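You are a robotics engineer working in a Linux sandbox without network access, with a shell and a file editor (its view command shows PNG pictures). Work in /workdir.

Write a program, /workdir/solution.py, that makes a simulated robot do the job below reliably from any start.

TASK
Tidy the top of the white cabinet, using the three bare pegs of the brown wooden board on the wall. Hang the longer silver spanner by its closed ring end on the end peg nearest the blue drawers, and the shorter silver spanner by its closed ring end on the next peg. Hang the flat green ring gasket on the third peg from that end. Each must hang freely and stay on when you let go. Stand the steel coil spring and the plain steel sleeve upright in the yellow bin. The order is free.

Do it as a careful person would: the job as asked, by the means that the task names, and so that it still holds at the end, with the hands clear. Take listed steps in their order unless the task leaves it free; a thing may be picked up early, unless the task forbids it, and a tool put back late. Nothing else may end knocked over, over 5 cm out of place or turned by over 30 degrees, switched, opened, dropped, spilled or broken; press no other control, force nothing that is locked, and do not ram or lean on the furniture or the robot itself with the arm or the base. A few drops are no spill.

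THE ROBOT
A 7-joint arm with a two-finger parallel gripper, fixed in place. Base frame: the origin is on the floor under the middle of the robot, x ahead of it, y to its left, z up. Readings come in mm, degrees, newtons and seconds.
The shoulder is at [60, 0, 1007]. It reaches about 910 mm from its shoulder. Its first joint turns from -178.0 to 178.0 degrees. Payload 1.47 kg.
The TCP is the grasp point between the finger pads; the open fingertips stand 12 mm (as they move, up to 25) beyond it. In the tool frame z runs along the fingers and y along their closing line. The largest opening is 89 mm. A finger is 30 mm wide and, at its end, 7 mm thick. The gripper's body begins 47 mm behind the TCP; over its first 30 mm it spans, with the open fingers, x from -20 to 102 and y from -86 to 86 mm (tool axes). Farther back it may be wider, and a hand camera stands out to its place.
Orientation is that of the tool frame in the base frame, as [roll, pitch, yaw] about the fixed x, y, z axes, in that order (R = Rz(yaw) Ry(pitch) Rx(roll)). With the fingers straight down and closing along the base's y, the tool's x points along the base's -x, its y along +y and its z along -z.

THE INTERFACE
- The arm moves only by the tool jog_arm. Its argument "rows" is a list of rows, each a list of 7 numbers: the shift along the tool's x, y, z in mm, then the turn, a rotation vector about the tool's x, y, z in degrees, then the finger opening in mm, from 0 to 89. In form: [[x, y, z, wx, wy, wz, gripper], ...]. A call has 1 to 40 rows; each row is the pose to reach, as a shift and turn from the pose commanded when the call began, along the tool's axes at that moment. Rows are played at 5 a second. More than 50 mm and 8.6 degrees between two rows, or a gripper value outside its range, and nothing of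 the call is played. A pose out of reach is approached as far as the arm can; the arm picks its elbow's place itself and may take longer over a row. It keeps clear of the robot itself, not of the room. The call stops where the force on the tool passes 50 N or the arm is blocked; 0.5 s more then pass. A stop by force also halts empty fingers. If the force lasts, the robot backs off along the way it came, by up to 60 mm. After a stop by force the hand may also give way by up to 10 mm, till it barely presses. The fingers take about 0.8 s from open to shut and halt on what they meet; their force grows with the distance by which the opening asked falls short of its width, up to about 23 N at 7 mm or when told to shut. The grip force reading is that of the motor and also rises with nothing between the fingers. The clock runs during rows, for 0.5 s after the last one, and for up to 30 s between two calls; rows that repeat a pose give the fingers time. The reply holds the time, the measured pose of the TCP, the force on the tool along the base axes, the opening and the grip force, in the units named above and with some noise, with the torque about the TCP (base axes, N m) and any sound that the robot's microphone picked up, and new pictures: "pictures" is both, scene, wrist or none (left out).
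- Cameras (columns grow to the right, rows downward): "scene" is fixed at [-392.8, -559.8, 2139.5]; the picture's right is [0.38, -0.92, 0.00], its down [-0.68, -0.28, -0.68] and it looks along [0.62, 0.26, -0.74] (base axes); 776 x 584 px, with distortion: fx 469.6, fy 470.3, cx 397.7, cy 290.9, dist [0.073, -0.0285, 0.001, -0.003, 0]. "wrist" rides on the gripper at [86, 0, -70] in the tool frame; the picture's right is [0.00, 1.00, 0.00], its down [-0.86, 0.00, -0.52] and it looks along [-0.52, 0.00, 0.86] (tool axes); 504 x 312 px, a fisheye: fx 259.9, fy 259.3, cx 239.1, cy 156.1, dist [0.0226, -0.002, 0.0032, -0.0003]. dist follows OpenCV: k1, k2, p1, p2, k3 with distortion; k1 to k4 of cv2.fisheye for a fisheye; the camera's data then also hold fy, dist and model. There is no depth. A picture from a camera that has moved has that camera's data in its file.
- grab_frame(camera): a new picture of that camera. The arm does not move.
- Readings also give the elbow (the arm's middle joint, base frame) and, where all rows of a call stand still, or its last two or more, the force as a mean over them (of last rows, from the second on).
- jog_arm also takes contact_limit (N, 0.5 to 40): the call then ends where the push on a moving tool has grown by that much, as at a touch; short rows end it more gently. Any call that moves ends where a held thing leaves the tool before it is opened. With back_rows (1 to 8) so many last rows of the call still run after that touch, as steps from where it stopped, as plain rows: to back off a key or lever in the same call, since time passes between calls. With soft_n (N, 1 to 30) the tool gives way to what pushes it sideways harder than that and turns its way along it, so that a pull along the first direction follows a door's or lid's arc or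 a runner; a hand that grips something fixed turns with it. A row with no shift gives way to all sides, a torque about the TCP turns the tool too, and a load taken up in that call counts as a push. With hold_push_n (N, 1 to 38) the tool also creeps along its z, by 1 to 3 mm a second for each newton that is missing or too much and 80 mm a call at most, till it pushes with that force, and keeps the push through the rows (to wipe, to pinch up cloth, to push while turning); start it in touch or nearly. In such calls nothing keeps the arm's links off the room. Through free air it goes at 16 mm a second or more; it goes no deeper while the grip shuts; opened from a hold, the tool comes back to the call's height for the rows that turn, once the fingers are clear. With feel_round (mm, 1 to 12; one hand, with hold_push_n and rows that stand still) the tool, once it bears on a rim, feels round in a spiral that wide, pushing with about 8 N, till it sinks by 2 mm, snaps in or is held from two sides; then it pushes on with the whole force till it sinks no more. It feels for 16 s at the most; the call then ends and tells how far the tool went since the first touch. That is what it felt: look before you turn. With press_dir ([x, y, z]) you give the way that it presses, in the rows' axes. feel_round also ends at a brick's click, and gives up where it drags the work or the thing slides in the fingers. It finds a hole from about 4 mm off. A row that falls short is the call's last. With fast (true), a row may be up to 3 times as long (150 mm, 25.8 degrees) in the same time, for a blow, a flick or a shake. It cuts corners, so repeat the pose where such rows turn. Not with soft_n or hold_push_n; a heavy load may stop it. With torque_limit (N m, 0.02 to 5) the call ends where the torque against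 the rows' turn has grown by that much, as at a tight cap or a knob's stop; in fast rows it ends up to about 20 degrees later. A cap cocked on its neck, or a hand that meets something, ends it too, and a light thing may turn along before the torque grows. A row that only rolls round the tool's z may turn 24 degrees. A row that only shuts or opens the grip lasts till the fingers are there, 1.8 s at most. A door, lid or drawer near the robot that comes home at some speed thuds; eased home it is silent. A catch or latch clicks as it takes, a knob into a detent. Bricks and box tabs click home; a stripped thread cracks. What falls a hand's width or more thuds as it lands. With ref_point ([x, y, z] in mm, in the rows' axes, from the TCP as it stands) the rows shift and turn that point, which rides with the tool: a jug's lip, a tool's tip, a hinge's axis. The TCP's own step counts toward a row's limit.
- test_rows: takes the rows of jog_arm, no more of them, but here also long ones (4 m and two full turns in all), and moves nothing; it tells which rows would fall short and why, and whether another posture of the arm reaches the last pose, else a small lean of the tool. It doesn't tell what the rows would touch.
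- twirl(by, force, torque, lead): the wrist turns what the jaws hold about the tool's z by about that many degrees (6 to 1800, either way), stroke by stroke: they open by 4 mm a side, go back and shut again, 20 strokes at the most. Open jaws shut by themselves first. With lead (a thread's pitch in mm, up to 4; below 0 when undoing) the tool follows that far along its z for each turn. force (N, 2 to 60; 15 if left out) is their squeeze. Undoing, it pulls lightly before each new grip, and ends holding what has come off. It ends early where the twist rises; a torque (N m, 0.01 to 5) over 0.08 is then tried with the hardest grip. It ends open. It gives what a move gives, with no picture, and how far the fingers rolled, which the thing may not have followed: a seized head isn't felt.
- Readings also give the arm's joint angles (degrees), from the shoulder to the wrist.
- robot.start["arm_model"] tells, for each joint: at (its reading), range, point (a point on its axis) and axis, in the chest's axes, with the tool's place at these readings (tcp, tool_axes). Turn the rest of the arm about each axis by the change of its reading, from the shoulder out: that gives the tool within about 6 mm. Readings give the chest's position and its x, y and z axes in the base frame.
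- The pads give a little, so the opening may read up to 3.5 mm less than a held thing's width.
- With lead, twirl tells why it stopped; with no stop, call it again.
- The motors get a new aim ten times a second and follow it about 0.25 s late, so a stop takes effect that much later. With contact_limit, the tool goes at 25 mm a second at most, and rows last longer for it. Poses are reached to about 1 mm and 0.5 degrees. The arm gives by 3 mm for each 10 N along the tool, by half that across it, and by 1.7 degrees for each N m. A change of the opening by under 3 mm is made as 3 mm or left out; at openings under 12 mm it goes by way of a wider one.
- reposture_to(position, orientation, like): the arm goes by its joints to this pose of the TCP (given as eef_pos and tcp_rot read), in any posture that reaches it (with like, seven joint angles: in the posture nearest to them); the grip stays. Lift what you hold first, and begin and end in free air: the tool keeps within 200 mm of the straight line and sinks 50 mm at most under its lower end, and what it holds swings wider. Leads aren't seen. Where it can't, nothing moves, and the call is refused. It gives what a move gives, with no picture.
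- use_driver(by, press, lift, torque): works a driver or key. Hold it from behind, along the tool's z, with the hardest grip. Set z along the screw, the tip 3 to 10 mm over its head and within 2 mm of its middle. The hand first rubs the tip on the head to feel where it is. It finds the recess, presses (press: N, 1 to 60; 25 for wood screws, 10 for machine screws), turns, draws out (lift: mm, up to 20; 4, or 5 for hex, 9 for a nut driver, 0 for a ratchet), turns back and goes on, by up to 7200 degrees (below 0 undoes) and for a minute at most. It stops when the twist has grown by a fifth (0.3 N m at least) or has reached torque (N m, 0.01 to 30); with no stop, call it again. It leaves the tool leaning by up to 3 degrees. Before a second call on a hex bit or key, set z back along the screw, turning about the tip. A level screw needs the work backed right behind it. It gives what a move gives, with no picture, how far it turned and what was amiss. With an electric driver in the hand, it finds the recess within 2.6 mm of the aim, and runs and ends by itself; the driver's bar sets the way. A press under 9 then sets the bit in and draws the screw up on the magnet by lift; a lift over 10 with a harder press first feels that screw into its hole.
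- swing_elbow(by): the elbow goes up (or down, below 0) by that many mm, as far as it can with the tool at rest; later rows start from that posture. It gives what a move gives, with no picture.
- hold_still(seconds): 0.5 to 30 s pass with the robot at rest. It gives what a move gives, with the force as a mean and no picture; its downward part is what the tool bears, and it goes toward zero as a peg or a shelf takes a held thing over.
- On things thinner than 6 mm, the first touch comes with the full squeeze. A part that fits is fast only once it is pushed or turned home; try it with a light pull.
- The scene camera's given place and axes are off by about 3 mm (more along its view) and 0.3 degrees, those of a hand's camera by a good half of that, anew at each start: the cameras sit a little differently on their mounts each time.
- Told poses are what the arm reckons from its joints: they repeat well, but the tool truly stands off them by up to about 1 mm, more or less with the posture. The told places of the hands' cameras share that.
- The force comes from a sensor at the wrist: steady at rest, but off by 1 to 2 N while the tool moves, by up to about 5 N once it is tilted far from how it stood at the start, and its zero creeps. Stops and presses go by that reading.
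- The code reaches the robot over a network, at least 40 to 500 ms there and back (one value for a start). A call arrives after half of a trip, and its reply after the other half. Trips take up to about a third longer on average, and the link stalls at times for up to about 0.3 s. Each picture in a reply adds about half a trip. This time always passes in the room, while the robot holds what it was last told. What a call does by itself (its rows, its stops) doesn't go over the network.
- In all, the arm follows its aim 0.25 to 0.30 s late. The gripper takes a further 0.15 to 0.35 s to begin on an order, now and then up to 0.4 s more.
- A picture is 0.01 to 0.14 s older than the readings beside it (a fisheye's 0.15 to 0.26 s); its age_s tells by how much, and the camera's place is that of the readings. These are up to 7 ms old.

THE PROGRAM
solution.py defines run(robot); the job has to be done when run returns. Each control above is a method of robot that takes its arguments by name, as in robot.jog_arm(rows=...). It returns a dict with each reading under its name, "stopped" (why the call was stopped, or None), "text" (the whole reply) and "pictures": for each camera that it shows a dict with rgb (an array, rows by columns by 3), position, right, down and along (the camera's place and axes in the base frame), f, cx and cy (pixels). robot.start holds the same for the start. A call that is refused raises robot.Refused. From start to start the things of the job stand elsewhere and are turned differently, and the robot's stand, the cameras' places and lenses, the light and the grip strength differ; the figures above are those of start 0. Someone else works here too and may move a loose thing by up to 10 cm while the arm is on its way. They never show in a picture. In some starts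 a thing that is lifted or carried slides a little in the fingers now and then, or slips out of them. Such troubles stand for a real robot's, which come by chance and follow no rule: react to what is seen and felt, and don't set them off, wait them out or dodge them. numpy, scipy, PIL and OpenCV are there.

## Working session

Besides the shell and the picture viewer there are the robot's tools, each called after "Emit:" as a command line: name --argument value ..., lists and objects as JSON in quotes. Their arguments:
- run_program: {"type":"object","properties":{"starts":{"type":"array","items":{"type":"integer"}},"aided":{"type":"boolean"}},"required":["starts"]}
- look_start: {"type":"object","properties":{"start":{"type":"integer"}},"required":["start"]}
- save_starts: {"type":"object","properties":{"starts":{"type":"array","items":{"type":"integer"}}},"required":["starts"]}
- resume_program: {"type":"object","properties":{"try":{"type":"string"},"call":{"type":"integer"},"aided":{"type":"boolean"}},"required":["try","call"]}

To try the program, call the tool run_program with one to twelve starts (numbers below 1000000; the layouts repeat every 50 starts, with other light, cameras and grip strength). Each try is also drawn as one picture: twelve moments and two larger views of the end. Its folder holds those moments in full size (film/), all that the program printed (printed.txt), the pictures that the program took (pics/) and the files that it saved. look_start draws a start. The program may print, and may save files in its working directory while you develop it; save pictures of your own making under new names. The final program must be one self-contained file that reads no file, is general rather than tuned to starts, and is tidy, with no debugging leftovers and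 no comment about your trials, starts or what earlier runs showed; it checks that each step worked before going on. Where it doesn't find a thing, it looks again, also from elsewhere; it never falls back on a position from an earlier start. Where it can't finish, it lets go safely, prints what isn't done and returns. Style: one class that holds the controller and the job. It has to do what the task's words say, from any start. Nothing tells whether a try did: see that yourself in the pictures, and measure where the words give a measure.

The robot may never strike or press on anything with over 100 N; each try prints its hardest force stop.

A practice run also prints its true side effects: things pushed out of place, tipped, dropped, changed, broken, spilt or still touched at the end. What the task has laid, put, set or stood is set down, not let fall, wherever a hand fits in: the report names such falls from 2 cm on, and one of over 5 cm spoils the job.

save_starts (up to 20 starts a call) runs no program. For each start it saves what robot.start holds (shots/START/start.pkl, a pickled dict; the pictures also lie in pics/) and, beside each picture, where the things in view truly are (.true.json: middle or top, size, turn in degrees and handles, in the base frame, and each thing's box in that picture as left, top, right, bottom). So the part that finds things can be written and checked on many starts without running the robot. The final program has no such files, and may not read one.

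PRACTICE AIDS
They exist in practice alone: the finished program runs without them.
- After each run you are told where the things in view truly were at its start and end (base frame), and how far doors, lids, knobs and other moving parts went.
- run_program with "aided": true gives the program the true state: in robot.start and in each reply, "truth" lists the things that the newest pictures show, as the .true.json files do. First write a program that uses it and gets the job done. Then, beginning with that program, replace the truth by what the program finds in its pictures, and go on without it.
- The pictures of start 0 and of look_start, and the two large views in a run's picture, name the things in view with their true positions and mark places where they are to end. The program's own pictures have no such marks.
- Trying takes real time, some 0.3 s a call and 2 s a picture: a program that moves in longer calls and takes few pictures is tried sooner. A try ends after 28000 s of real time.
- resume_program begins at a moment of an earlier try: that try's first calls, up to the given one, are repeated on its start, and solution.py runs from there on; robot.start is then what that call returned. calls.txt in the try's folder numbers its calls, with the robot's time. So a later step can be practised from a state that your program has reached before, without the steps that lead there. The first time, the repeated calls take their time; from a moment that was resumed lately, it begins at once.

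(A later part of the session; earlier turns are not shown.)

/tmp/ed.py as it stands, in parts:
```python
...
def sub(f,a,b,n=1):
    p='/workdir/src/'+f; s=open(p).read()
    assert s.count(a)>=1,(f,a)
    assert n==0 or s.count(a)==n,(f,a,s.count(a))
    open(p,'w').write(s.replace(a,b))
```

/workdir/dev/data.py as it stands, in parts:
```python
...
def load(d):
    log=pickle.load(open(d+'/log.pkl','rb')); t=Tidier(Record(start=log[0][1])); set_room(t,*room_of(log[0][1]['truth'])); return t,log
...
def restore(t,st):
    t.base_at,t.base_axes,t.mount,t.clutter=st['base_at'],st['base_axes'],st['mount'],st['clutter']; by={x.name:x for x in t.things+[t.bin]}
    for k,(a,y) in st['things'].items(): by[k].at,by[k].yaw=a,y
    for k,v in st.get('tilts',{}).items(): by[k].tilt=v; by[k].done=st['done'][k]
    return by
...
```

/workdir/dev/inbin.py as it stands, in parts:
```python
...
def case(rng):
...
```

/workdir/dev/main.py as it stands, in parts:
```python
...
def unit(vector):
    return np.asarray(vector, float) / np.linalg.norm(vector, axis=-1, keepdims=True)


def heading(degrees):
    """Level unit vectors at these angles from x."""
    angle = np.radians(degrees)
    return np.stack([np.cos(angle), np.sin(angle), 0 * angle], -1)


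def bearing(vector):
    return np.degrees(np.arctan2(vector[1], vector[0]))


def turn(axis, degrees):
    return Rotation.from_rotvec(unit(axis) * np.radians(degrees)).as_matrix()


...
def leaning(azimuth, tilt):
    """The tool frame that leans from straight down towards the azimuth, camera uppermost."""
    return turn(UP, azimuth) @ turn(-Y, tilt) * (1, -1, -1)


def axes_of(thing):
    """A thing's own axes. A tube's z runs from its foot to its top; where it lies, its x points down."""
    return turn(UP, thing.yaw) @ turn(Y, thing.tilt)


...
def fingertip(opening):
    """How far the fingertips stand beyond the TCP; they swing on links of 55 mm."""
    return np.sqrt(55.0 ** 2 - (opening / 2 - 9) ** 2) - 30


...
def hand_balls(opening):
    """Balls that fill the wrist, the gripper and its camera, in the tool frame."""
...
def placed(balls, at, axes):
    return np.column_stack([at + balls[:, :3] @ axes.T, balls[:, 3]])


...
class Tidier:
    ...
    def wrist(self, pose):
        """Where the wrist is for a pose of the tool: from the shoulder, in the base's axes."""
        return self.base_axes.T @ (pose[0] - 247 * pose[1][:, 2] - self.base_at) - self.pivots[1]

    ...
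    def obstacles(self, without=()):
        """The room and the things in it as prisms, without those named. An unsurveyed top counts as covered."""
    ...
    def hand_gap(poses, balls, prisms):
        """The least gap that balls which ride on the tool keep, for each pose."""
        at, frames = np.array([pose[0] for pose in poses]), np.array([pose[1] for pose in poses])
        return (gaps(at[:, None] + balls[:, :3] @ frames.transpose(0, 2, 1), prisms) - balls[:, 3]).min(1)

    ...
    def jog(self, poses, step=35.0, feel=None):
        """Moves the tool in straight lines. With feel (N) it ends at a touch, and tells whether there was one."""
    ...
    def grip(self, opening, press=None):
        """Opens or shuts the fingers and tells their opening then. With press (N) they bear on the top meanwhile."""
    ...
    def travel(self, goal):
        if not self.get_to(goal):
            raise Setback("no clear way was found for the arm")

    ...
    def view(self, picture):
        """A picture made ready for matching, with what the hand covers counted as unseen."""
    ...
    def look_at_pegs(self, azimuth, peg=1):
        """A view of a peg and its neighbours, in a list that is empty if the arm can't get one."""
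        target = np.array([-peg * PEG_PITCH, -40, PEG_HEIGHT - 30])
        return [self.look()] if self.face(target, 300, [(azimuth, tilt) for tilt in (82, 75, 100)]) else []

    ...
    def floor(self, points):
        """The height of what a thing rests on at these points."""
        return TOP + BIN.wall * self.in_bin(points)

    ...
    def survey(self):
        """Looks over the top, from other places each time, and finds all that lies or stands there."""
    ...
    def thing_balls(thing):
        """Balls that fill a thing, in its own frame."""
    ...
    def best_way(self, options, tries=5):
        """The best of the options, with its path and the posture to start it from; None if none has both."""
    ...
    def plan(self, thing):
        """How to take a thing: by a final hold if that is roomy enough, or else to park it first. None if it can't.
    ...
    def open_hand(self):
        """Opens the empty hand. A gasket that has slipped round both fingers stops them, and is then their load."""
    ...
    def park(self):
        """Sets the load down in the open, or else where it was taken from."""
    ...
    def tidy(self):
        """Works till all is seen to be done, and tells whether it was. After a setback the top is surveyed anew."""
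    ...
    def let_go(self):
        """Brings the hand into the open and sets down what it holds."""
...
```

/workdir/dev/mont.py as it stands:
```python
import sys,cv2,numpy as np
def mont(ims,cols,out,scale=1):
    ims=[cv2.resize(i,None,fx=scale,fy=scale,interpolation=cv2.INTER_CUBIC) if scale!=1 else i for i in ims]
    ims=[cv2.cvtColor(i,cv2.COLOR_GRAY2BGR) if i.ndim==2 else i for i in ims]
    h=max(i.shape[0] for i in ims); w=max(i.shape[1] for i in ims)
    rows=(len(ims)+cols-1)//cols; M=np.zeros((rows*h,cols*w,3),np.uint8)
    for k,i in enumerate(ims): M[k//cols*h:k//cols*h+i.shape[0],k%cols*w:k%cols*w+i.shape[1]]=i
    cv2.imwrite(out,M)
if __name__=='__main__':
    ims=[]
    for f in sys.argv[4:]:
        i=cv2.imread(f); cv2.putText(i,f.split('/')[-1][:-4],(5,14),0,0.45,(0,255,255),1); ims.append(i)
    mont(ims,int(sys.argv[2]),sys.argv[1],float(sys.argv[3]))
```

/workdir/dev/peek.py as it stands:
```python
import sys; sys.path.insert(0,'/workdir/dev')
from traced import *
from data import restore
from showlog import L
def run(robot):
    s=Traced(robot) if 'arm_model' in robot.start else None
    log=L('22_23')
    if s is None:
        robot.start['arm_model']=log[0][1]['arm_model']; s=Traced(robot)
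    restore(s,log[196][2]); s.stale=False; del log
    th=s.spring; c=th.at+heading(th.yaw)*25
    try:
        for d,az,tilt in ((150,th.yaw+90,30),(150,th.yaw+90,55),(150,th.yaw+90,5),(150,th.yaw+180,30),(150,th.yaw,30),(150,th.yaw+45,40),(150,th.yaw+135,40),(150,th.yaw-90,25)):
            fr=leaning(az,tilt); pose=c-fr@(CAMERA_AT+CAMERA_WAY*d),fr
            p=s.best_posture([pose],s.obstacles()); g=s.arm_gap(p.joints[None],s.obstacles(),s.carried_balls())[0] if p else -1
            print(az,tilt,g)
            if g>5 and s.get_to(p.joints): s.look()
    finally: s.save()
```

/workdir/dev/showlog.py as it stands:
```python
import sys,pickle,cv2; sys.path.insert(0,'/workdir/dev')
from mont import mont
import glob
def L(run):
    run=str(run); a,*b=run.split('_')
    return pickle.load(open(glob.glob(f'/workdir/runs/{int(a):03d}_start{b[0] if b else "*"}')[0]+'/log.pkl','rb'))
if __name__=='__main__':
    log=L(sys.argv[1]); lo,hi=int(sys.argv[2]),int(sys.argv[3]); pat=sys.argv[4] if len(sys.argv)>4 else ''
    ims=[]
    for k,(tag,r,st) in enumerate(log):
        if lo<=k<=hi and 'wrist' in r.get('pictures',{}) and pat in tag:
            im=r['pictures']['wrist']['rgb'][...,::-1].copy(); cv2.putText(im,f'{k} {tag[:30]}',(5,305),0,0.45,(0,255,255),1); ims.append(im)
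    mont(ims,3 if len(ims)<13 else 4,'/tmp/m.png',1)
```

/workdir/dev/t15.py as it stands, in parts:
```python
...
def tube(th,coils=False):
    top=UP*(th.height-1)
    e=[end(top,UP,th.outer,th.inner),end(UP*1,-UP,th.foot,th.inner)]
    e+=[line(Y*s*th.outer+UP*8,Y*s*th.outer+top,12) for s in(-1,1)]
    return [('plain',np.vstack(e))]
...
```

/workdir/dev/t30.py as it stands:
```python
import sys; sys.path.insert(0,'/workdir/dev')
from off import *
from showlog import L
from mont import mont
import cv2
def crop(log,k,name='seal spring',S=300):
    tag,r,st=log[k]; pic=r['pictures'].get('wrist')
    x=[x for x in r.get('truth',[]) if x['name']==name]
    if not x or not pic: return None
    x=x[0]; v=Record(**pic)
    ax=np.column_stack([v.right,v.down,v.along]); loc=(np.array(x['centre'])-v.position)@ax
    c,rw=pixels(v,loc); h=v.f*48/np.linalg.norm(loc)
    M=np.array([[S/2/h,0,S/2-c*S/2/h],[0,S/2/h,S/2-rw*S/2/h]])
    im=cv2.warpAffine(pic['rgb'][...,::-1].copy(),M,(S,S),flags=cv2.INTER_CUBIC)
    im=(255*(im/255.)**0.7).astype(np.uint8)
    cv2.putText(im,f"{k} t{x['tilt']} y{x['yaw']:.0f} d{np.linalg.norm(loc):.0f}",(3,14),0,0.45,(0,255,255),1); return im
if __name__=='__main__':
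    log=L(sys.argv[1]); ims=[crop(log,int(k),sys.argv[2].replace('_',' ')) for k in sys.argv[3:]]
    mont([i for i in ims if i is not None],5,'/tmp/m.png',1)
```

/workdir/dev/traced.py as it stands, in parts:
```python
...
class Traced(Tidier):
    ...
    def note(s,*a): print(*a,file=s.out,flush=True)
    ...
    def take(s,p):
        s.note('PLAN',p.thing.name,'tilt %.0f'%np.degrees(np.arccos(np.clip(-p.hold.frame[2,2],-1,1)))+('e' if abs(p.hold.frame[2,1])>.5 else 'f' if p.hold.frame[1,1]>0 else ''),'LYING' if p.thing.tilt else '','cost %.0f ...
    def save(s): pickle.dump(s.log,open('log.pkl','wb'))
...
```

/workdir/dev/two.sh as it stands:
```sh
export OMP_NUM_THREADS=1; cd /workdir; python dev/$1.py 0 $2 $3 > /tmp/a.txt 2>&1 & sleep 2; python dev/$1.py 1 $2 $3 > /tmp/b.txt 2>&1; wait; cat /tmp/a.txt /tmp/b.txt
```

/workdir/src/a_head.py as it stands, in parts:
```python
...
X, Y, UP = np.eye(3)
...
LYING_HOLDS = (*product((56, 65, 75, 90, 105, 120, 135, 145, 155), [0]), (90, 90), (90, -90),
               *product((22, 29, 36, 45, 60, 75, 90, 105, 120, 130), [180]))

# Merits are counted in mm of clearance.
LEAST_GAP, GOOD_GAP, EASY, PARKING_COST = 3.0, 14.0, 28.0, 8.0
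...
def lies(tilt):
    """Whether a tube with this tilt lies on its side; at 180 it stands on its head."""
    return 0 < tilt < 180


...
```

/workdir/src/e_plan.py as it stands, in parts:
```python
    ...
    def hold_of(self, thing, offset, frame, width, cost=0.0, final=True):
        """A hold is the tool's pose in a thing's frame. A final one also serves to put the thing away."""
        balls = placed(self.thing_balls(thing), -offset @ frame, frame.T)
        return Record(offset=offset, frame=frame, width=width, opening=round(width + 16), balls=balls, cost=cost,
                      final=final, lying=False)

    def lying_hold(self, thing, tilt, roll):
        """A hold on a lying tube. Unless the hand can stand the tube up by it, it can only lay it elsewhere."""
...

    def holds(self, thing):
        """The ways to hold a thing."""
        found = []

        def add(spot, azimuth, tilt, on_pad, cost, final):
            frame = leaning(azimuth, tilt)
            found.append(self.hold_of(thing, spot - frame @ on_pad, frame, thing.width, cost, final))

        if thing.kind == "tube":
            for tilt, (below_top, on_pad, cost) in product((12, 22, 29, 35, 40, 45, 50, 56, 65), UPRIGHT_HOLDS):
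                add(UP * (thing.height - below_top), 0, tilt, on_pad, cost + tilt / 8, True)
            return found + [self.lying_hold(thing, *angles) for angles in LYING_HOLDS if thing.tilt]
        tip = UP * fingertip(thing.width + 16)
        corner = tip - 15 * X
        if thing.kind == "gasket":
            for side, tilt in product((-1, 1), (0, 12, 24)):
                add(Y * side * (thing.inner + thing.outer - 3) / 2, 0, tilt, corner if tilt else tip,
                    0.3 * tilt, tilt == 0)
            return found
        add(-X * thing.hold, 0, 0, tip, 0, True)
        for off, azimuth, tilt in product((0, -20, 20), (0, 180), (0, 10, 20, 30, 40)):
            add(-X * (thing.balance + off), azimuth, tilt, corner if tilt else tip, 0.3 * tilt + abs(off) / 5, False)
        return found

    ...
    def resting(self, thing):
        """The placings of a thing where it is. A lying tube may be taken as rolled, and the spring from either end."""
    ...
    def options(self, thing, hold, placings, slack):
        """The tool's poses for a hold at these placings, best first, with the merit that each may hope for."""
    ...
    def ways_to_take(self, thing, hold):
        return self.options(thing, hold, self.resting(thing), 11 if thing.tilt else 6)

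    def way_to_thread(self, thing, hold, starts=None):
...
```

View /tmp/m.png

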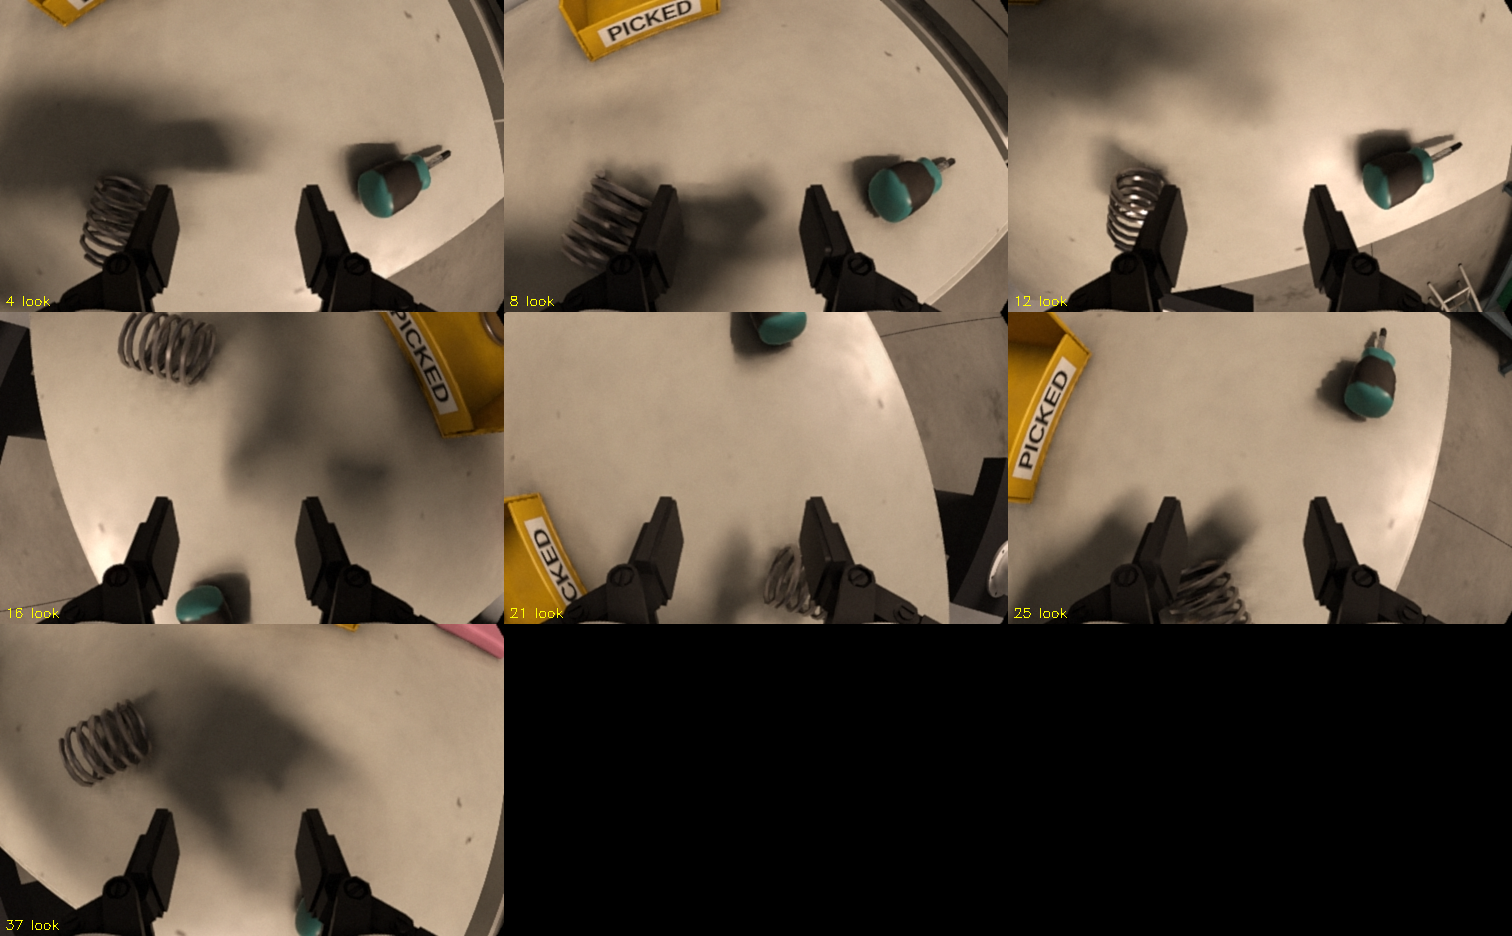

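```bash
cd /workdir; python - <<'E'
s=open('dev/peek.py').read()
s=s.replace("    th=s.spring; c=th.at+heading(th.yaw)*25\n","    th=s.spring; c=s.base_at+s.base_axes@np.array([141.,-515,922]); th.yaw=2+bearing(s.base_axes[:,0])-90; th.at=c-heading(th.yaw)*25; s.grip(89)\n")
s=s.replace("((150,th.yaw+90,30),(150,th.yaw+90,55),(150,th.yaw+90,5),(150,th.yaw+180,30),(150,th.yaw,30),(150,th.yaw+45,40),(150,th.yaw+135,40),(150,th.yaw-90,25))","((135,th.yaw+90,30),(135,th.yaw+90,55),(135,th.yaw+90,0),(135,th.yaw,0),(135,th.yaw,60),(135,th.yaw-90,25),(135,th.yaw-90,50))")
s=s.replace("if g>5 and","if g>3 and")
open('dev/peek.py','w').write(s)
E
```

```text
(no output)
```

Emit:
resume_program --try "022_start23" --call 196 --aided true

```text
start 23: the program ran to its end; ended at 371 s after 30 calls; force stops 0; side effects: spring tipped; picture: runs/024_start23/film.png
truly, at the start (base frame, mm): twenty-two millimeter ring spanner middle [428.0, -340.0, 903.0], turned -45.0 degrees; seal ring board sixth peg top [827.0, 84.0, 1404.0], turned -135.0 degrees; fourteen millimeter ring spanner middle [323.0, -425.0, 903.0], turned 136.0 degrees; seal ring board fifth peg top [735.0, 176.0, 1404.0], turned -135.0 degrees; ring gasket middle [166.0, -426.0, 901.0], turned -67.0 degrees; seal ring board fourth peg top [643.0, 268.0, 1404.0], turned -135.0 degrees; seal spring middle [140.0, -570.0, 925.0], turned -77.0 degrees; yellow parts bin middle [303.0, -744.0, 935.0], turned -129.0 degrees; sleeve for shrinking middle [313.0, -545.0, 935.0], turned 0.0 degrees; o-ring middle [552.0, 361.0, 1379.0], turned 135.0 degrees
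truly, at the end (base frame, mm): twenty-two millimeter ring spanner middle [826.0, 84.0, 1266.0], turned 137.0 degrees; seal ring board sixth peg top [827.0, 84.0, 1404.0], turned -135.0 degrees; fourteen millimeter ring spanner middle [736.0, 177.0, 1311.0], turned -1.0 degrees; seal ring board fifth peg top [735.0, 176.0, 1404.0], turned -135.0 degrees; ring gasket middle [640.0, 266.0, 1374.0], turned -46.0 degrees; seal ring board fourth peg top [643.0, 268.0, 1404.0], turned -135.0 degrees; seal spring middle [141.0, -515.0, 922.0], turned 2.0 degrees; yellow parts bin middle [303.0, -744.0, 935.0], turned -129.0 degrees; sleeve for shrinking middle [345.0, -779.0, 939.0], turned 5.0 degrees; seal parts cabinet carbon rings drawer middle [190.0, -544.0, 794.0], slid to 0.0 (shut 0.0, open 396.0); stubby screwdriver middle [-34.0, -628.0, 916.0], turned -135.0 degrees; carbon seal ring middle [237.0, -320.0, 769.0], turned 125.0 degrees; seal parts cabinet o-rings drawer middle [190.0, -544.0, 663.0], slid to 0.0 (shut 0.0, open 396.0); o-ring drawer bank number thirty-three drawer middle [396.0, -640.0, 1251.0], slid to 0.0 (shut 0.0, open 158.0); o-ring drawer bank number thirty-four drawer middle [287.0, -750.0, 1251.0], slid to 0.0 (shut 0.0, open 158.0); packing foam middle [184.0, -919.0, 913.0]
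truly, parts that move: seal parts cabinet carbon rings drawer slides from 0 (shut) to 396 (open) mm: 0 at the start, 0 to 0 on the way, 0 at the end; o-ring drawer bank number thirty-four drawer slides from 0 (shut) to 158 (open) mm: 0 at the start, 0 to 0 on the way, 0 at the end; o-ring drawer bank number thirty-five drawer slides from 0 (shut) to 158 (open) mm: 0 at the start, 0 to 0 on the way, 0 at the end; o-ring drawer bank number thirty-three drawer slides from 0 (shut) to 158 (open) mm: 0 at the start, 0 to 0 on the way, 0 at the end; seal parts cabinet o-rings drawer slides from 0 (shut) to 396 (open) mm: 0 at the start, 0 to 0 on the way, 0 at the end; seal parts cabinet coil springs drawer slides from 0 (shut) to 396 (open) mm: 0 at the start, 0 to 0 on the way, 0 at the end; o-ring drawer bank number twenty-eight drawer slides from 0 (shut) to 158 (open) mm: 0 at the start, 0 to 0 on the way, 0 at the end; o-ring drawer bank number twenty-one drawer slides from 0 (shut) to 158 (open) mm: 0 at the start, 0 to 0 on the way, 0 at the end
46.94634296649836 30 20.59562873840332
46.94634296649836 55 16.65960693359375
46.94634296649836 0 23.98703384399414
-43.05365703350164 0 26.976011276245117
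-43.05365703350164 60 12.6654052734375
-133.05365703350165 25 20.845550537109375
-133.05365703350165 50 20.66790771484375
```

```bash
cd /workdir; python - <<'E'
import sys; sys.path.insert(0,'/workdir/dev')
from t30 import *
log=L('24'); ims=[crop(log,k,S=480) for k,e in enumerate(log) if k and e[1].get('pictures')]
mont([i for i in ims if i is not None],4,'/tmp/m.png',1)
E
```

```text
(no output)
```

View /tmp/m.png

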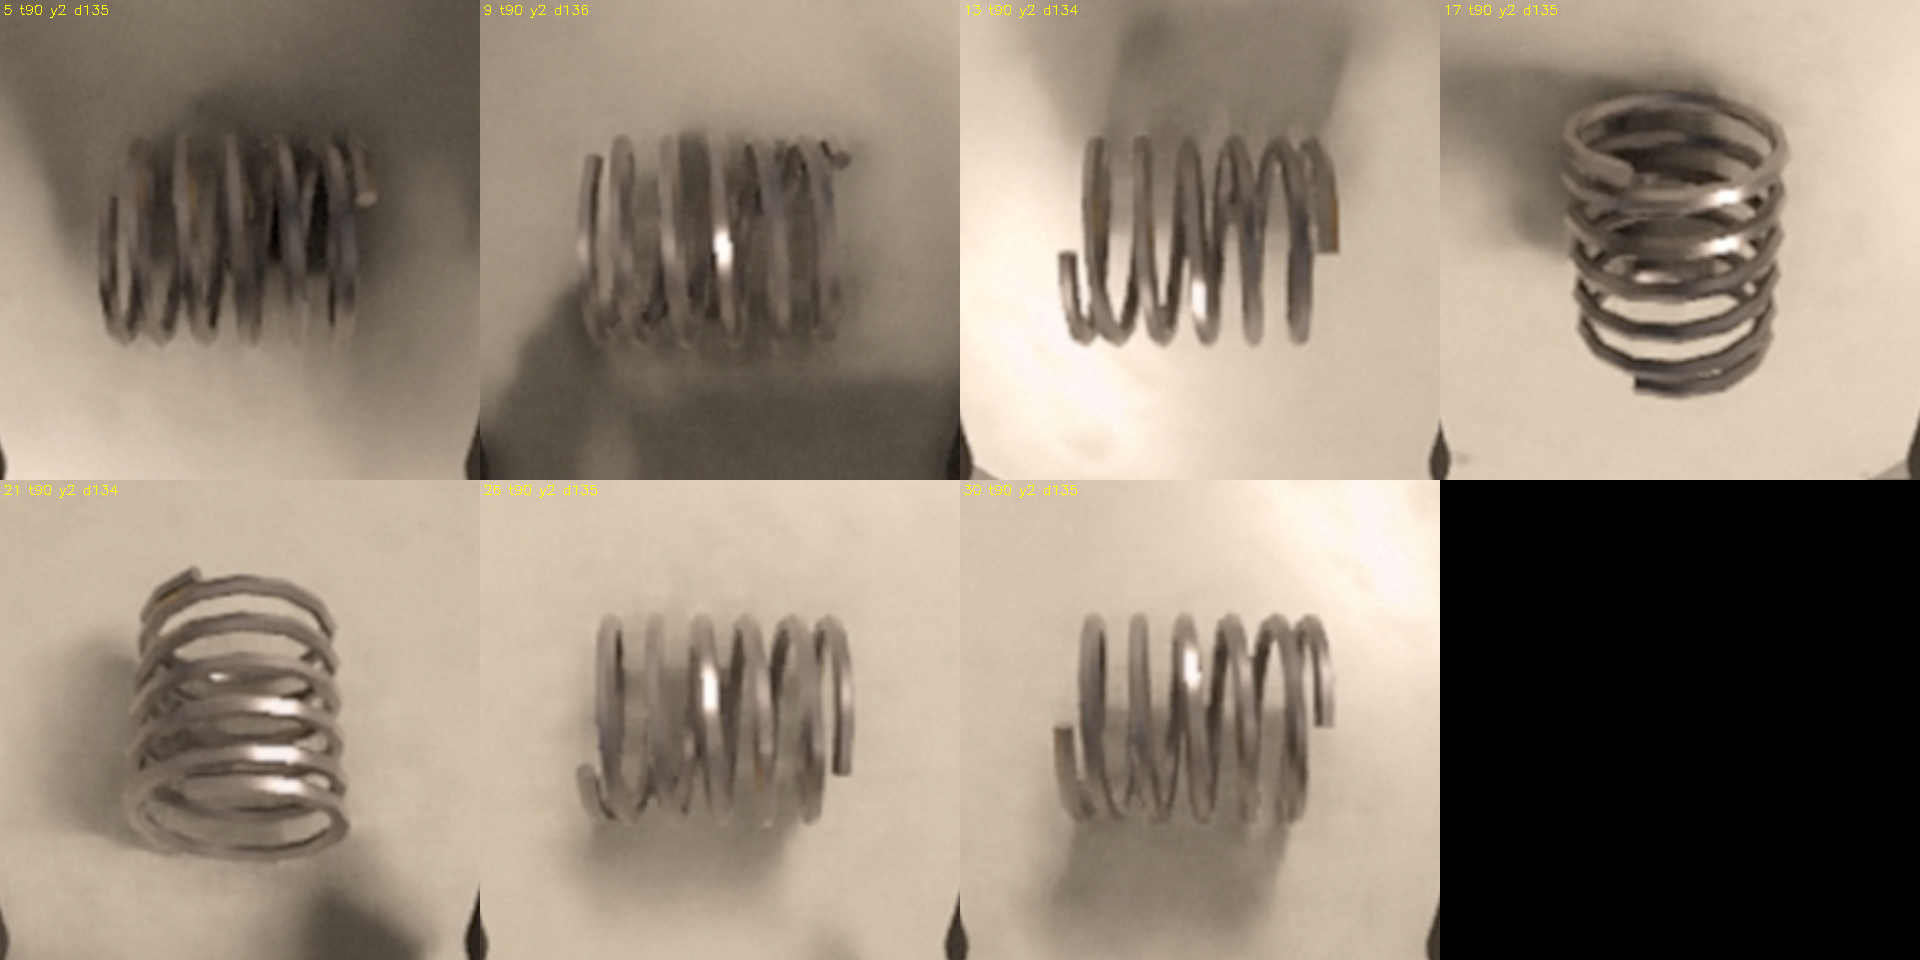

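```bash
cd /workdir; cat > dev/t34.py <<'E'
import sys; sys.path.insert(0,'/workdir/dev')
from inbin import *
R=np.random.default_rng(5)
def brute(t,th,kind,dmax,depths,margin,n=3000):
    A=axes_of(th); ax=A[:,2]; c=th.at+ax*th.height/2; pr=t.obstacles([th.name,'top']); best=-99
    tb=placed(t.thing_balls(th),th.at,A)
    rad=bearing(c-t.base_at); cand=[]
    for _ in range(n):
        z=leaning(rad+R.uniform(-70,70),R.uniform(0,65))[:,2]
        y=np.cross(z,ax) if kind=='d' else ax-z*(z@ax)
        y=unit(y)*R.choice([-1,1]); 
        if kind=='d': d=R.uniform(-dmax,dmax); y=turn(z,d)@y; d=np.degrees(np.arcsin(abs(y@ax)))
        else: d=np.degrees(np.arcsin(abs(z@ax)))
        if d>dmax+1e-3: continue
        fr=np.column_stack([np.cross(y,z),y,z]); r=np.radians(d)
        w=(44/np.cos(r)+min(30*np.tan(r),20)) if kind=='d' else th.height*np.cos(r)+min(44,30)*np.sin(r)
        op=min(round(w+margin),89); dep=R.uniform(*depths)
        spot=c+(ax*R.uniform(-th.height/2+10,th.height/2-10) if kind=='d' else fr[:,0]*R.uniform(-10,10))
        at=spot-z*(fingertip(op)-dep)
        if np.linalg.norm(t.wrist((at,fr)))>REACH-5: continue
        hb=hand_balls(op)
        if at[2]+(hb@(*fr[2],-1)).min()<t.floor(c)+3: continue
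        cand.append((t.hand_gap([(at,fr)],hb,pr)[0]))
    return max(cand,default=-99)
res=[]
for k in range(N):
    i,t,th,c,y=case(rng)
    r=[brute(t,th,'d',0,(10,10),16,600),brute(t,th,'d',0,(1,10),10,600),brute(t,th,'d',15,(1,10),10,900),brute(t,th,'d',30,(1,10),10,1200),brute(t,th,'e',25,(-3,10),10,1200)]
    res.append(r); print(f'{i:2d} {th.name[-6:]} at {c[:2]} yaw {y:4.0f}',np.array(r),flush=True)
res=np.array(res); print((res>=3).sum(0),(res[:,1:].max(1)>=3).sum(),(res[:,1:].max(1)>=0).sum(),len(res))
E
timeout 560 bash dev/two.sh t34 20
```

```text
23 spring at [22. 36.] yaw  -38 [-0.  5.  3.  6.  3.]
21 sleeve at [12.  9.] yaw   51 [17. 20. 21. 22.  8.]
 3 spring at [-16. -16.] yaw  -44 [ 7. 14. 17. 19. -1.]
28 spring at [-15. -27.] yaw  -12 [-99.  -5. -99. -24. -12.]
24 sleeve at [-72.   1.] yaw  -84 [-6. -9. -5. -3.  4.]
24 spring at [-1. 32.] yaw  -44 [-99. -16. -15. -17.   6.]
 8 sleeve at [9. 7.] yaw  -12 [-15.  -9.  -9.  -9.  10.]
 4 sleeve at [ 14. -34.] yaw   25 [-99.  -5. -24. -10.  10.]
12 sleeve at [-30. -10.] yaw   -6 [-9. -8. -8. -4. 12.]
 6 sleeve at [ 14. -31.] yaw  -19 [-7. -5. -5.  3. 11.]
10 spring at [-46.   7.] yaw  -44 [-99. -99. -99. -11. -15.]
28 sleeve at [-45.  34.] yaw   26 [-5. -5.  0.  9. -8.]
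 7 sleeve at [17. 23.] yaw    4 [-2.  4.  4.  3. 17.]
20 sleeve at [69. 22.] yaw  -79 [-1. -2.  2.  4. -6.]
23 spring at [61. 24.] yaw   51 [-8. -2. -1.  1.  1.]
24 spring at [17.  3.] yaw  -60 [-99.  11.   7.   5. -11.]
 8 spring at [ 59. -11.] yaw   86 [-7. -2. -1. -2. -8.]
 9 sleeve at [ 18. -28.] yaw   44 [ 4. 11.  6.  8. -2.]
23 sleeve at [-14.  25.] yaw  -45 [ 6. 14. 16. 16. -1.]
15 sleeve at [-18. -27.] yaw  -32 [ 0.  4.  6. -0.  6.]
[4 8 8 9 9] 16 17 20
 9 spring at [-22.  14.] yaw   26 [-11. -10.  -9.  -9.  -9.]
 1 sleeve at [48. 15.] yaw  -75 [ 2.  6.  5.  6. -9.]
13 spring at [37. 35.] yaw   56 [  4.   6.   7.   6. -99.]
 5 sleeve at [  2. -38.] yaw   15 [-6.  1. -2.  0. 17.]
 9 sleeve at [-70.  16.] yaw  -90 [-10.  -5.  -9.  -9.  -9.]
 6 sleeve at [  4. -25.] yaw  -71 [14. 14. 17. 19. -5.]
15 spring at [ 16. -36.] yaw   64 [-22.  -9.  -4. -11.  -5.]
 8 sleeve at [ -6. -25.] yaw  -56 [ 2.  3.  7. 16. -2.]
15 sleeve at [ 54. -29.] yaw   33 [-99.   5.   5.  -4.   3.]
26 sleeve at [63. -1.] yaw   73 [-5.  1.  2.  3.  7.]
19 sleeve at [ 23. -36.] yaw    3 [-4. -4. -5. -5. -0.]
 5 sleeve at [65. -1.] yaw   78 [-3.  3.  3.  4.  2.]
27 sleeve at [ 41. -27.] yaw   73 [ 7. 17. 17. 15. -4.]
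17 sleeve at [-31. -13.] yaw  -66 [10. 13. 15. 13.  4.]
25 sleeve at [-41.  -6.] yaw   36 [-9. -2. -4. -1. 13.]
21 spring at [64. -8.] yaw  -40 [ 3.  4.  7.  5. -5.]
14 spring at [-52. -45.] yaw   -3 [-0.  1.  2.  0. -8.]
25 sleeve at [-67.   2.] yaw   84 [-9. -0. -2. -3. -2.]
28 spring at [ 70. -20.] yaw   70 [-3. -4.  0.  7. -8.]
 7 sleeve at [-51.  21.] yaw   68 [-99.  11.  12.  15.  -4.]
[ 5 10  9 11  4] 14 15 20
```

```bash
cd /workdir; python - <<'E'
exec(open('/tmp/ed.py').read())
sub('e_plan.py','''                      final=final, lying=False)
''','''                      final=final, lying=False, skew=(np.zeros(3), np.eye(3)))
''')
sub('e_plan.py','''    def holds(self, thing):''','''    def tight_hold(self, thing):
        """A random hold for a lying tube that has little room: shallow, narrow and askew. Shutting turns the tube."""
        draw = self.random.uniform
        roll, skew = self.random.choice((0, 180, 90, -90), p=(0.35, 0.35, 0.15, 0.15)), draw(-30, 30) * draw(0.3, 1)
        if abs(roll) == 90:
            tilt, spot, width, axis, spread = 90, thing.height / 2, thing.height, heading(draw(0, 180)), 0.35
        else:
            spot = draw(12 + 3 * (thing.foot - thing.outer), thing.height - 12)
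            tilt, width, axis, spread = draw(40, 140), thing.width, X, 0.8
        frame, turned = leaning(0, tilt) @ turn(UP, roll), turn(axis, skew)
        hold = self.hold_of(thing, UP * spot - frame[:, 2] * (fingertip(width) - 4), frame, width,
                            2 * PARKING_COST + abs(skew) / 5, False)
        hold.opening, hold.lying = min(round(width + spread * abs(skew) + 10), 89), True
        hold.skew = spot * (UP - turned @ UP), turned
        return hold

    def holds(self, thing):''')
sub('e_plan.py','''            return found + [self.lying_hold(thing, *angles) for angles in LYING_HOLDS if thing.tilt]
''','''            found += [self.lying_hold(thing, *angles) for angles in LYING_HOLDS if thing.tilt]
            return found + [self.tight_hold(thing) for _ in range(TIGHT_HOLDS) if lies(thing.tilt)]
''')
sub('e_plan.py','''        return self.options(thing, hold, self.resting(thing), 11 if thing.tilt else 6)
''','''        shift, turned = hold.skew
        placings = [(at + axes @ shift, axes @ turned, merit) for at, axes, merit in self.resting(thing)]
        return self.options(thing, hold, placings, 11 if thing.tilt else 6)
''')
sub('a_head.py','''# Merits are counted''','''TIGHT_HOLDS = 400

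# Merits are counted''')
E
timeout 570 bash dev/two.sh inbin 20
```

```text
23 spring at [22. 36.] yaw  -38 bin [ 211. -996.] d 800  T53f 5 LAY9| T65 39 PARK30| T29 28/27 7s
21 sleeve at [12.  9.] yaw   51 bin [   31. -1153.] d 799  T119 21 LAY17| T65 36 PARK30| T29 35/32 6s
 3 spring at [-16. -16.] yaw  -44 bin [   71. -1070.] d 769  T73f 20 LAY12| T65 40 PARK29| T12 37/37 6s
28 spring at [-15. -27.] yaw  -12 bin [ 211. -983.] d 837  NOPLAN 1s
24 sleeve at [-72.   1.] yaw  -84 bin [   43. -1167.] d 814  NOPLAN 1s
24 spring at [-1. 32.] yaw  -44 bin [   43. -1167.] d 814  NOPLAN 1s
 8 sleeve at [9. 7.] yaw  -12 bin [ 236. -967.] d 812  T90e -5 LAY17| T65 39 PARK31| T45 31/19 13s
 4 sleeve at [ 14. -34.] yaw   25 bin [ 268. -989.] d 849  NOPLAN 4s
12 sleeve at [-30. -10.] yaw   -6 bin [   53. -1127.] d 799  T90e -6 LAY15| T65 37 PARK30| T29 32/27 6s
 6 sleeve at [ 14. -31.] yaw  -19 bin [   66. -1109.] d 791  T90e 9 LAY14| T75 38 PARK31| T29 32/29 9s
10 spring at [-46.   7.] yaw  -44 bin [  141. -1006.] d 858  NOPLAN 2s
28 sleeve at [-45.  34.] yaw   26 bin [ 211. -983.] d 837  T97f -4 LAY14| T56 33/22 12s
 7 sleeve at [17. 23.] yaw    4 bin [   55. -1184.] d 766  T90e 18 LAY16| T65 39 PARK31| T29 35/32 8s
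20 sleeve at [69. 22.] yaw  -79 bin [   33. -1148.] d 793  T59f -1 LAY14| T56 37/30 5s
23 spring at [61. 24.] yaw   51 bin [ 211. -996.] d 800  NOPLAN 1s
24 spring at [17.  3.] yaw  -60 bin [   43. -1167.] d 814  T86 9 LAY18| T65 38 PARK29| T40 25/17 6s
 8 spring at [ 59. -11.] yaw   86 bin [ 236. -967.] d 812  NOPLAN 2s
 9 sleeve at [ 18. -28.] yaw   44 bin [ 245. -986.] d 828  T137 2 LAY13| T65 36 PARK31| T45 30/20 9s
23 sleeve at [-14.  25.] yaw  -45 bin [ 211. -996.] d 800  T59f 12 LAY13| T65 24/21 4s
15 sleeve at [-18. -27.] yaw  -32 bin [   53. -1058.] d 781  T90e 17 LAY15| T65 39 PARK31| T22 34/28 5s
 9 spring at [-22.  14.] yaw   26 bin [ 245. -986.] d 828  NOPLAN 3s
 1 sleeve at [48. 15.] yaw  -75 bin [   15. -1190.] d 811  T128f -1 LAY14| T65 37 PARK31| T35 27/23 9s
13 spring at [37. 35.] yaw   56 bin [  114. -1095.] d 818  T118 10 LAY17| T65 38 PARK28| T29 27/23 9s
 5 sleeve at [  2. -38.] yaw   15 bin [   27. -1185.] d 745  T90e 17 LAY15| T56 32/29 5s
 9 sleeve at [-70.  16.] yaw  -90 bin [ 245. -986.] d 828  NOPLAN 2s
 6 sleeve at [  4. -25.] yaw  -71 bin [   66. -1109.] d 791  T106 17 LAY15| T75 38 PARK31| T29 32/29 9s
15 spring at [ 16. -36.] yaw   64 bin [   53. -1058.] d 781  NOPLAN 2s
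 8 sleeve at [ -6. -25.] yaw  -56 bin [ 236. -967.] d 812  T62 5 LAY14| T65 39 PARK31| T45 31/19 12s
15 sleeve at [ 54. -29.] yaw   33 bin [   53. -1058.] d 781  NOPLAN 1s
26 sleeve at [63. -1.] yaw   73 bin [   58. -1044.] d 685  T105 1 LAY17| T65 39 PARK30| T12 37/33 7s
19 sleeve at [ 23. -36.] yaw    3 bin [ 249. -992.] d 769  NOPLAN 4s
 5 sleeve at [65. -1.] yaw   78 bin [   27. -1185.] d 745  NOPLAN 2s
27 sleeve at [ 41. -27.] yaw   73 bin [   48. -1108.] d 777  T68 1 LAY19| T65 39 PARK30| T22 36/31 8s
17 sleeve at [-31. -13.] yaw  -66 bin [   74. -1172.] d 698  T108f -2 LAY16| T65 39 PARK28| T22 36/35 9s
25 sleeve at [-41.  -6.] yaw   36 bin [  191. -1016.] d 723  T90e -3 LAY16| T65 39 PARK31| T29 32/22 8s
21 spring at [64. -8.] yaw  -40 bin [   31. -1153.] d 799  NOPLAN 1s
14 spring at [-52. -45.] yaw   -3 bin [ 255. -813.] d 782  NOPLAN 2s
25 sleeve at [-67.   2.] yaw   84 bin [  191. -1016.] d 723  NOPLAN 2s
28 spring at [ 70. -20.] yaw   70 bin [ 211. -983.] d 837  T128 -9 LAY13| T65 39 PARK30| T40 29/25 7s
 7 sleeve at [-51.  21.] yaw   68 bin [   55. -1184.] d 766  T95 19 LAY16| T65 39 PARK31| T29 35/32 5s
```

```bash
cd /workdir; timeout 570 bash dev/two.sh lie 30 > /tmp/lie.txt; grep -c . /tmp/lie.txt; grep -E "NOPLAN|NOPARK|LOOP" /tmp/lie.txt; awk '{print $NF}' /tmp/lie.txt | sort -n | tail -3
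```

```text
60
23 spring x  144 y -1027 yaw -165 bin stand [-525. -684.]  NOPLAN 2s
28 spring x  343 y  -654 yaw   68     stand [-525. -584.]  NOPLAN 1s
23 spring x  347 y  -899 yaw   98     stand [-525. -684.]  NOPLAN 2s
14 spring x  339 y  -955 yaw  -40     stand [-475. -534.]  NOPLAN 2s
18 spring x  340 y -1035 yaw   56     stand [-475. -634.]  NOPLAN 1s
 9 sleeve x  333 y -1158 yaw  -63     stand [-525. -684.]  NOPLAN 1s
10 spring x  237 y  -937 yaw  -80     stand [-575. -534.]  NOPLAN 2s
18 sleeve x  207 y -1180 yaw  -35     stand [-475. -634.]  NOPLAN 1s
 4 spring x  346 y -1135 yaw  -78     stand [-375. -434.]  NOPLAN 1s
12 spring x  339 y -1150 yaw  131     stand [-576. -634.]  NOPLAN 1s
10 spring x  282 y  -982 yaw  170     stand [-575. -534.]  NOPLAN 2s
 6 sleeve x  342 y  -905 yaw  -98     stand [-525. -584.]  NOPLAN 1s
 0 spring x  339 y -1172 yaw  147     stand [-525. -584.]  NOPLAN 1s
 1 sleeve x  324 y  -927 yaw   89     stand [-576. -634.]  NOPLAN 3s
13 spring x  148 y  -848 yaw  101     stand [-525. -584.]  NOPLAN 2s
 1 sleeve x  328 y  -957 yaw  -35     stand [-576. -634.]  NOPLAN 1s
9s
10s
12s
```

```bash
cd /workdir; grep -nE "PLAN" -B1 -A1 runs/022_start75/calls.log | head -8 | cut -c1-140; cat > dev/scen.py <<'E'
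import sys; sys.path.insert(0,'/workdir/dev')
from traced import *
from data import restore
from showlog import L
import json
def staged_ring(s):
    g=s.gasket; hold=s.hold_of(g,UP*(fingertip(0)+1),leaning(0,0),0); hold.opening=0
    w=s.best_way(s.options(g,hold,s.resting(g),6)); s.travel(w.joints); s.grip(0); s.jog(w.path); print('inside',s.grip(89)); s.jog(w.path[::-1])
    g.at=None; s.stale=True
    # to the pegs, as after a slip on the way
    s.look_at_pegs(90,2)
def staged_invert(s):
    th=s.sleeve; th.tilt=180; th.at=th.at+UP*70
    sa,sr,sl=s.see_again,s.see_around,s.see_slide; s.see_again=s.see_around=lambda *a,**k:None
    while th.tilt:
        p=s.plan(th); p.later=p.later or s.holds(th)[0]; s.take(p); s.park()
    s.see_again,s.see_around=sa,sr; s.stale=True
def staged_binlie(s,th,seed):
    rng=np.random.default_rng(seed); s.open_hand(); s.survey()
    if not th.tilt: hold=[h for h in s.holds(th) if abs(h.frame[2,2]+np.cos(np.radians(56)))<.01][0]; p=Record(thing=th,hold=hold,later=hold)
    else: p=s.plan(th)
    s.take(p); A=turn(UP,s.bin.yaw)
    for _ in range(50):
        pl=[(s.bin.at+A@(rng.uniform(-50,50),rng.uniform(-20,20),85)-heading(y)*th.height/2,turn(UP,y)@turn(Y,90)@turn(UP,r),0) for y in rng.uniform(-180,180,3) for r in (-30,0,30)]
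        w=s.best_way(s.options(th,s.load.hold,pl,0))
        if w: break
    s.travel(w.joints); s.jog(w.path); s.load=None; th.left_at=w.at; s.grip(70); s.jog(w.path[::-1]); s.stale=True
def run(robot):
    cfg=json.load(open('/workdir/dev/scen.json')); log=L(cfg['run'])
    robot.start['arm_model']=log[0][1]['arm_model']; s=Traced(robot)
    restore(s,log[cfg['k']][2]); s.stale=False; s.surveys=1; s.opening=float(round(s.reading['gripper_width']))
    for e in log[:cfg['k']]:
        if e[0].startswith('find_room>look_at_pegs>look') and e[1].get('pictures'): r=s.reading; s.reading=e[1]; s.board_views.append(s.view(e[1]['pictures']['wrist'])); s.reading=r
    del log
    t0=time.time()
    def say(*a):
        print(*a,f'[{len(s.log)}]'); s.note('SAY',*a)
        if time.time()-t0>cfg.get('limit',1500): raise RuntimeError('too long')
    main.print=say
    try:
        exec(cfg['setup']); say('STAGED'); say(s.tidy()); s.let_go()
    finally: s.save()
E
echo '{"run":"22_75","k":31,"setup":"s.long.misses=s.short.misses=s.spring.misses=99; main.MOST_VAIN_SURVEYS=1; staged_invert(s); s.survey(); staged_ring(s)"}' > dev/scen.json
cat > solution.py <<'E'
import sys; sys.path.insert(0,'/workdir/dev')
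from scen import run
E
grep -E "^(2[6-9]|3[0-4]) " runs/022_start75/calls.log | cut -c1-100; sed -n 26,34p runs/022_start75/calls.txt
```

```text
27-   locate survey>search spring 5 0.42 [ 237.2 -817.5  900. ] 0 tilt 0/0 err [-1.4  0.1  0. ]
28:PLAN longer spanner tilt 0  cost 0 merit 32 
29-28 take>travel>get_to>sweep rep 0 t 55.7 at [   8.6 -652.1 1023.6] q [  33  -18  -65  114  -17   74 -163] F [0.2, -0.1, 0.3] w 88.9   rea
--
68-   fit hang>confirm>seen_done 0.59 [-39.6  -0.2   4.5   0.1]
69:PLAN shorter spanner tilt 0  cost 0 merit 36 
70-63 take>travel>get_to>sweep rep 0 t 111.5 at [ -15.2 -414.2 1163.5] q [-89 -28  49 112  60  76  54] F [-0.3, -0.5, -0.5] w 38.7   real 5.
--
27 survey>look_down>look ['wrist']
28 take>travel>get_to>sweep rep 0 t 55.7 at [   8.6 -652.1 1023.6] q [  33  -18  -65  114  -17   74 
29 take>grip jog 4 t 58.2 at [   8.7 -652.3 1023.8] q [  33  -18  -65  114  -17   74 -163] F [0.2, -
31 take>see_around>look ['wrist']
32 take>go_in>jog jog 6 t 62.4 at [   9.4 -653.4  974.3] q [  35  -16  -69  121  -16   66 -164] F [0
34 take>go_in>see_around>look ['wrist']
26 36.6 s hold_still
27 36.7 s grab_frame
28 55.7 s reposture_to
29 58.2 s jog_arm
30 59.2 s hold_still
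31 59.3 s grab_frame
32 62.4 s jog_arm
33 63.5 s hold_still
34 63.6 s grab_frame
```

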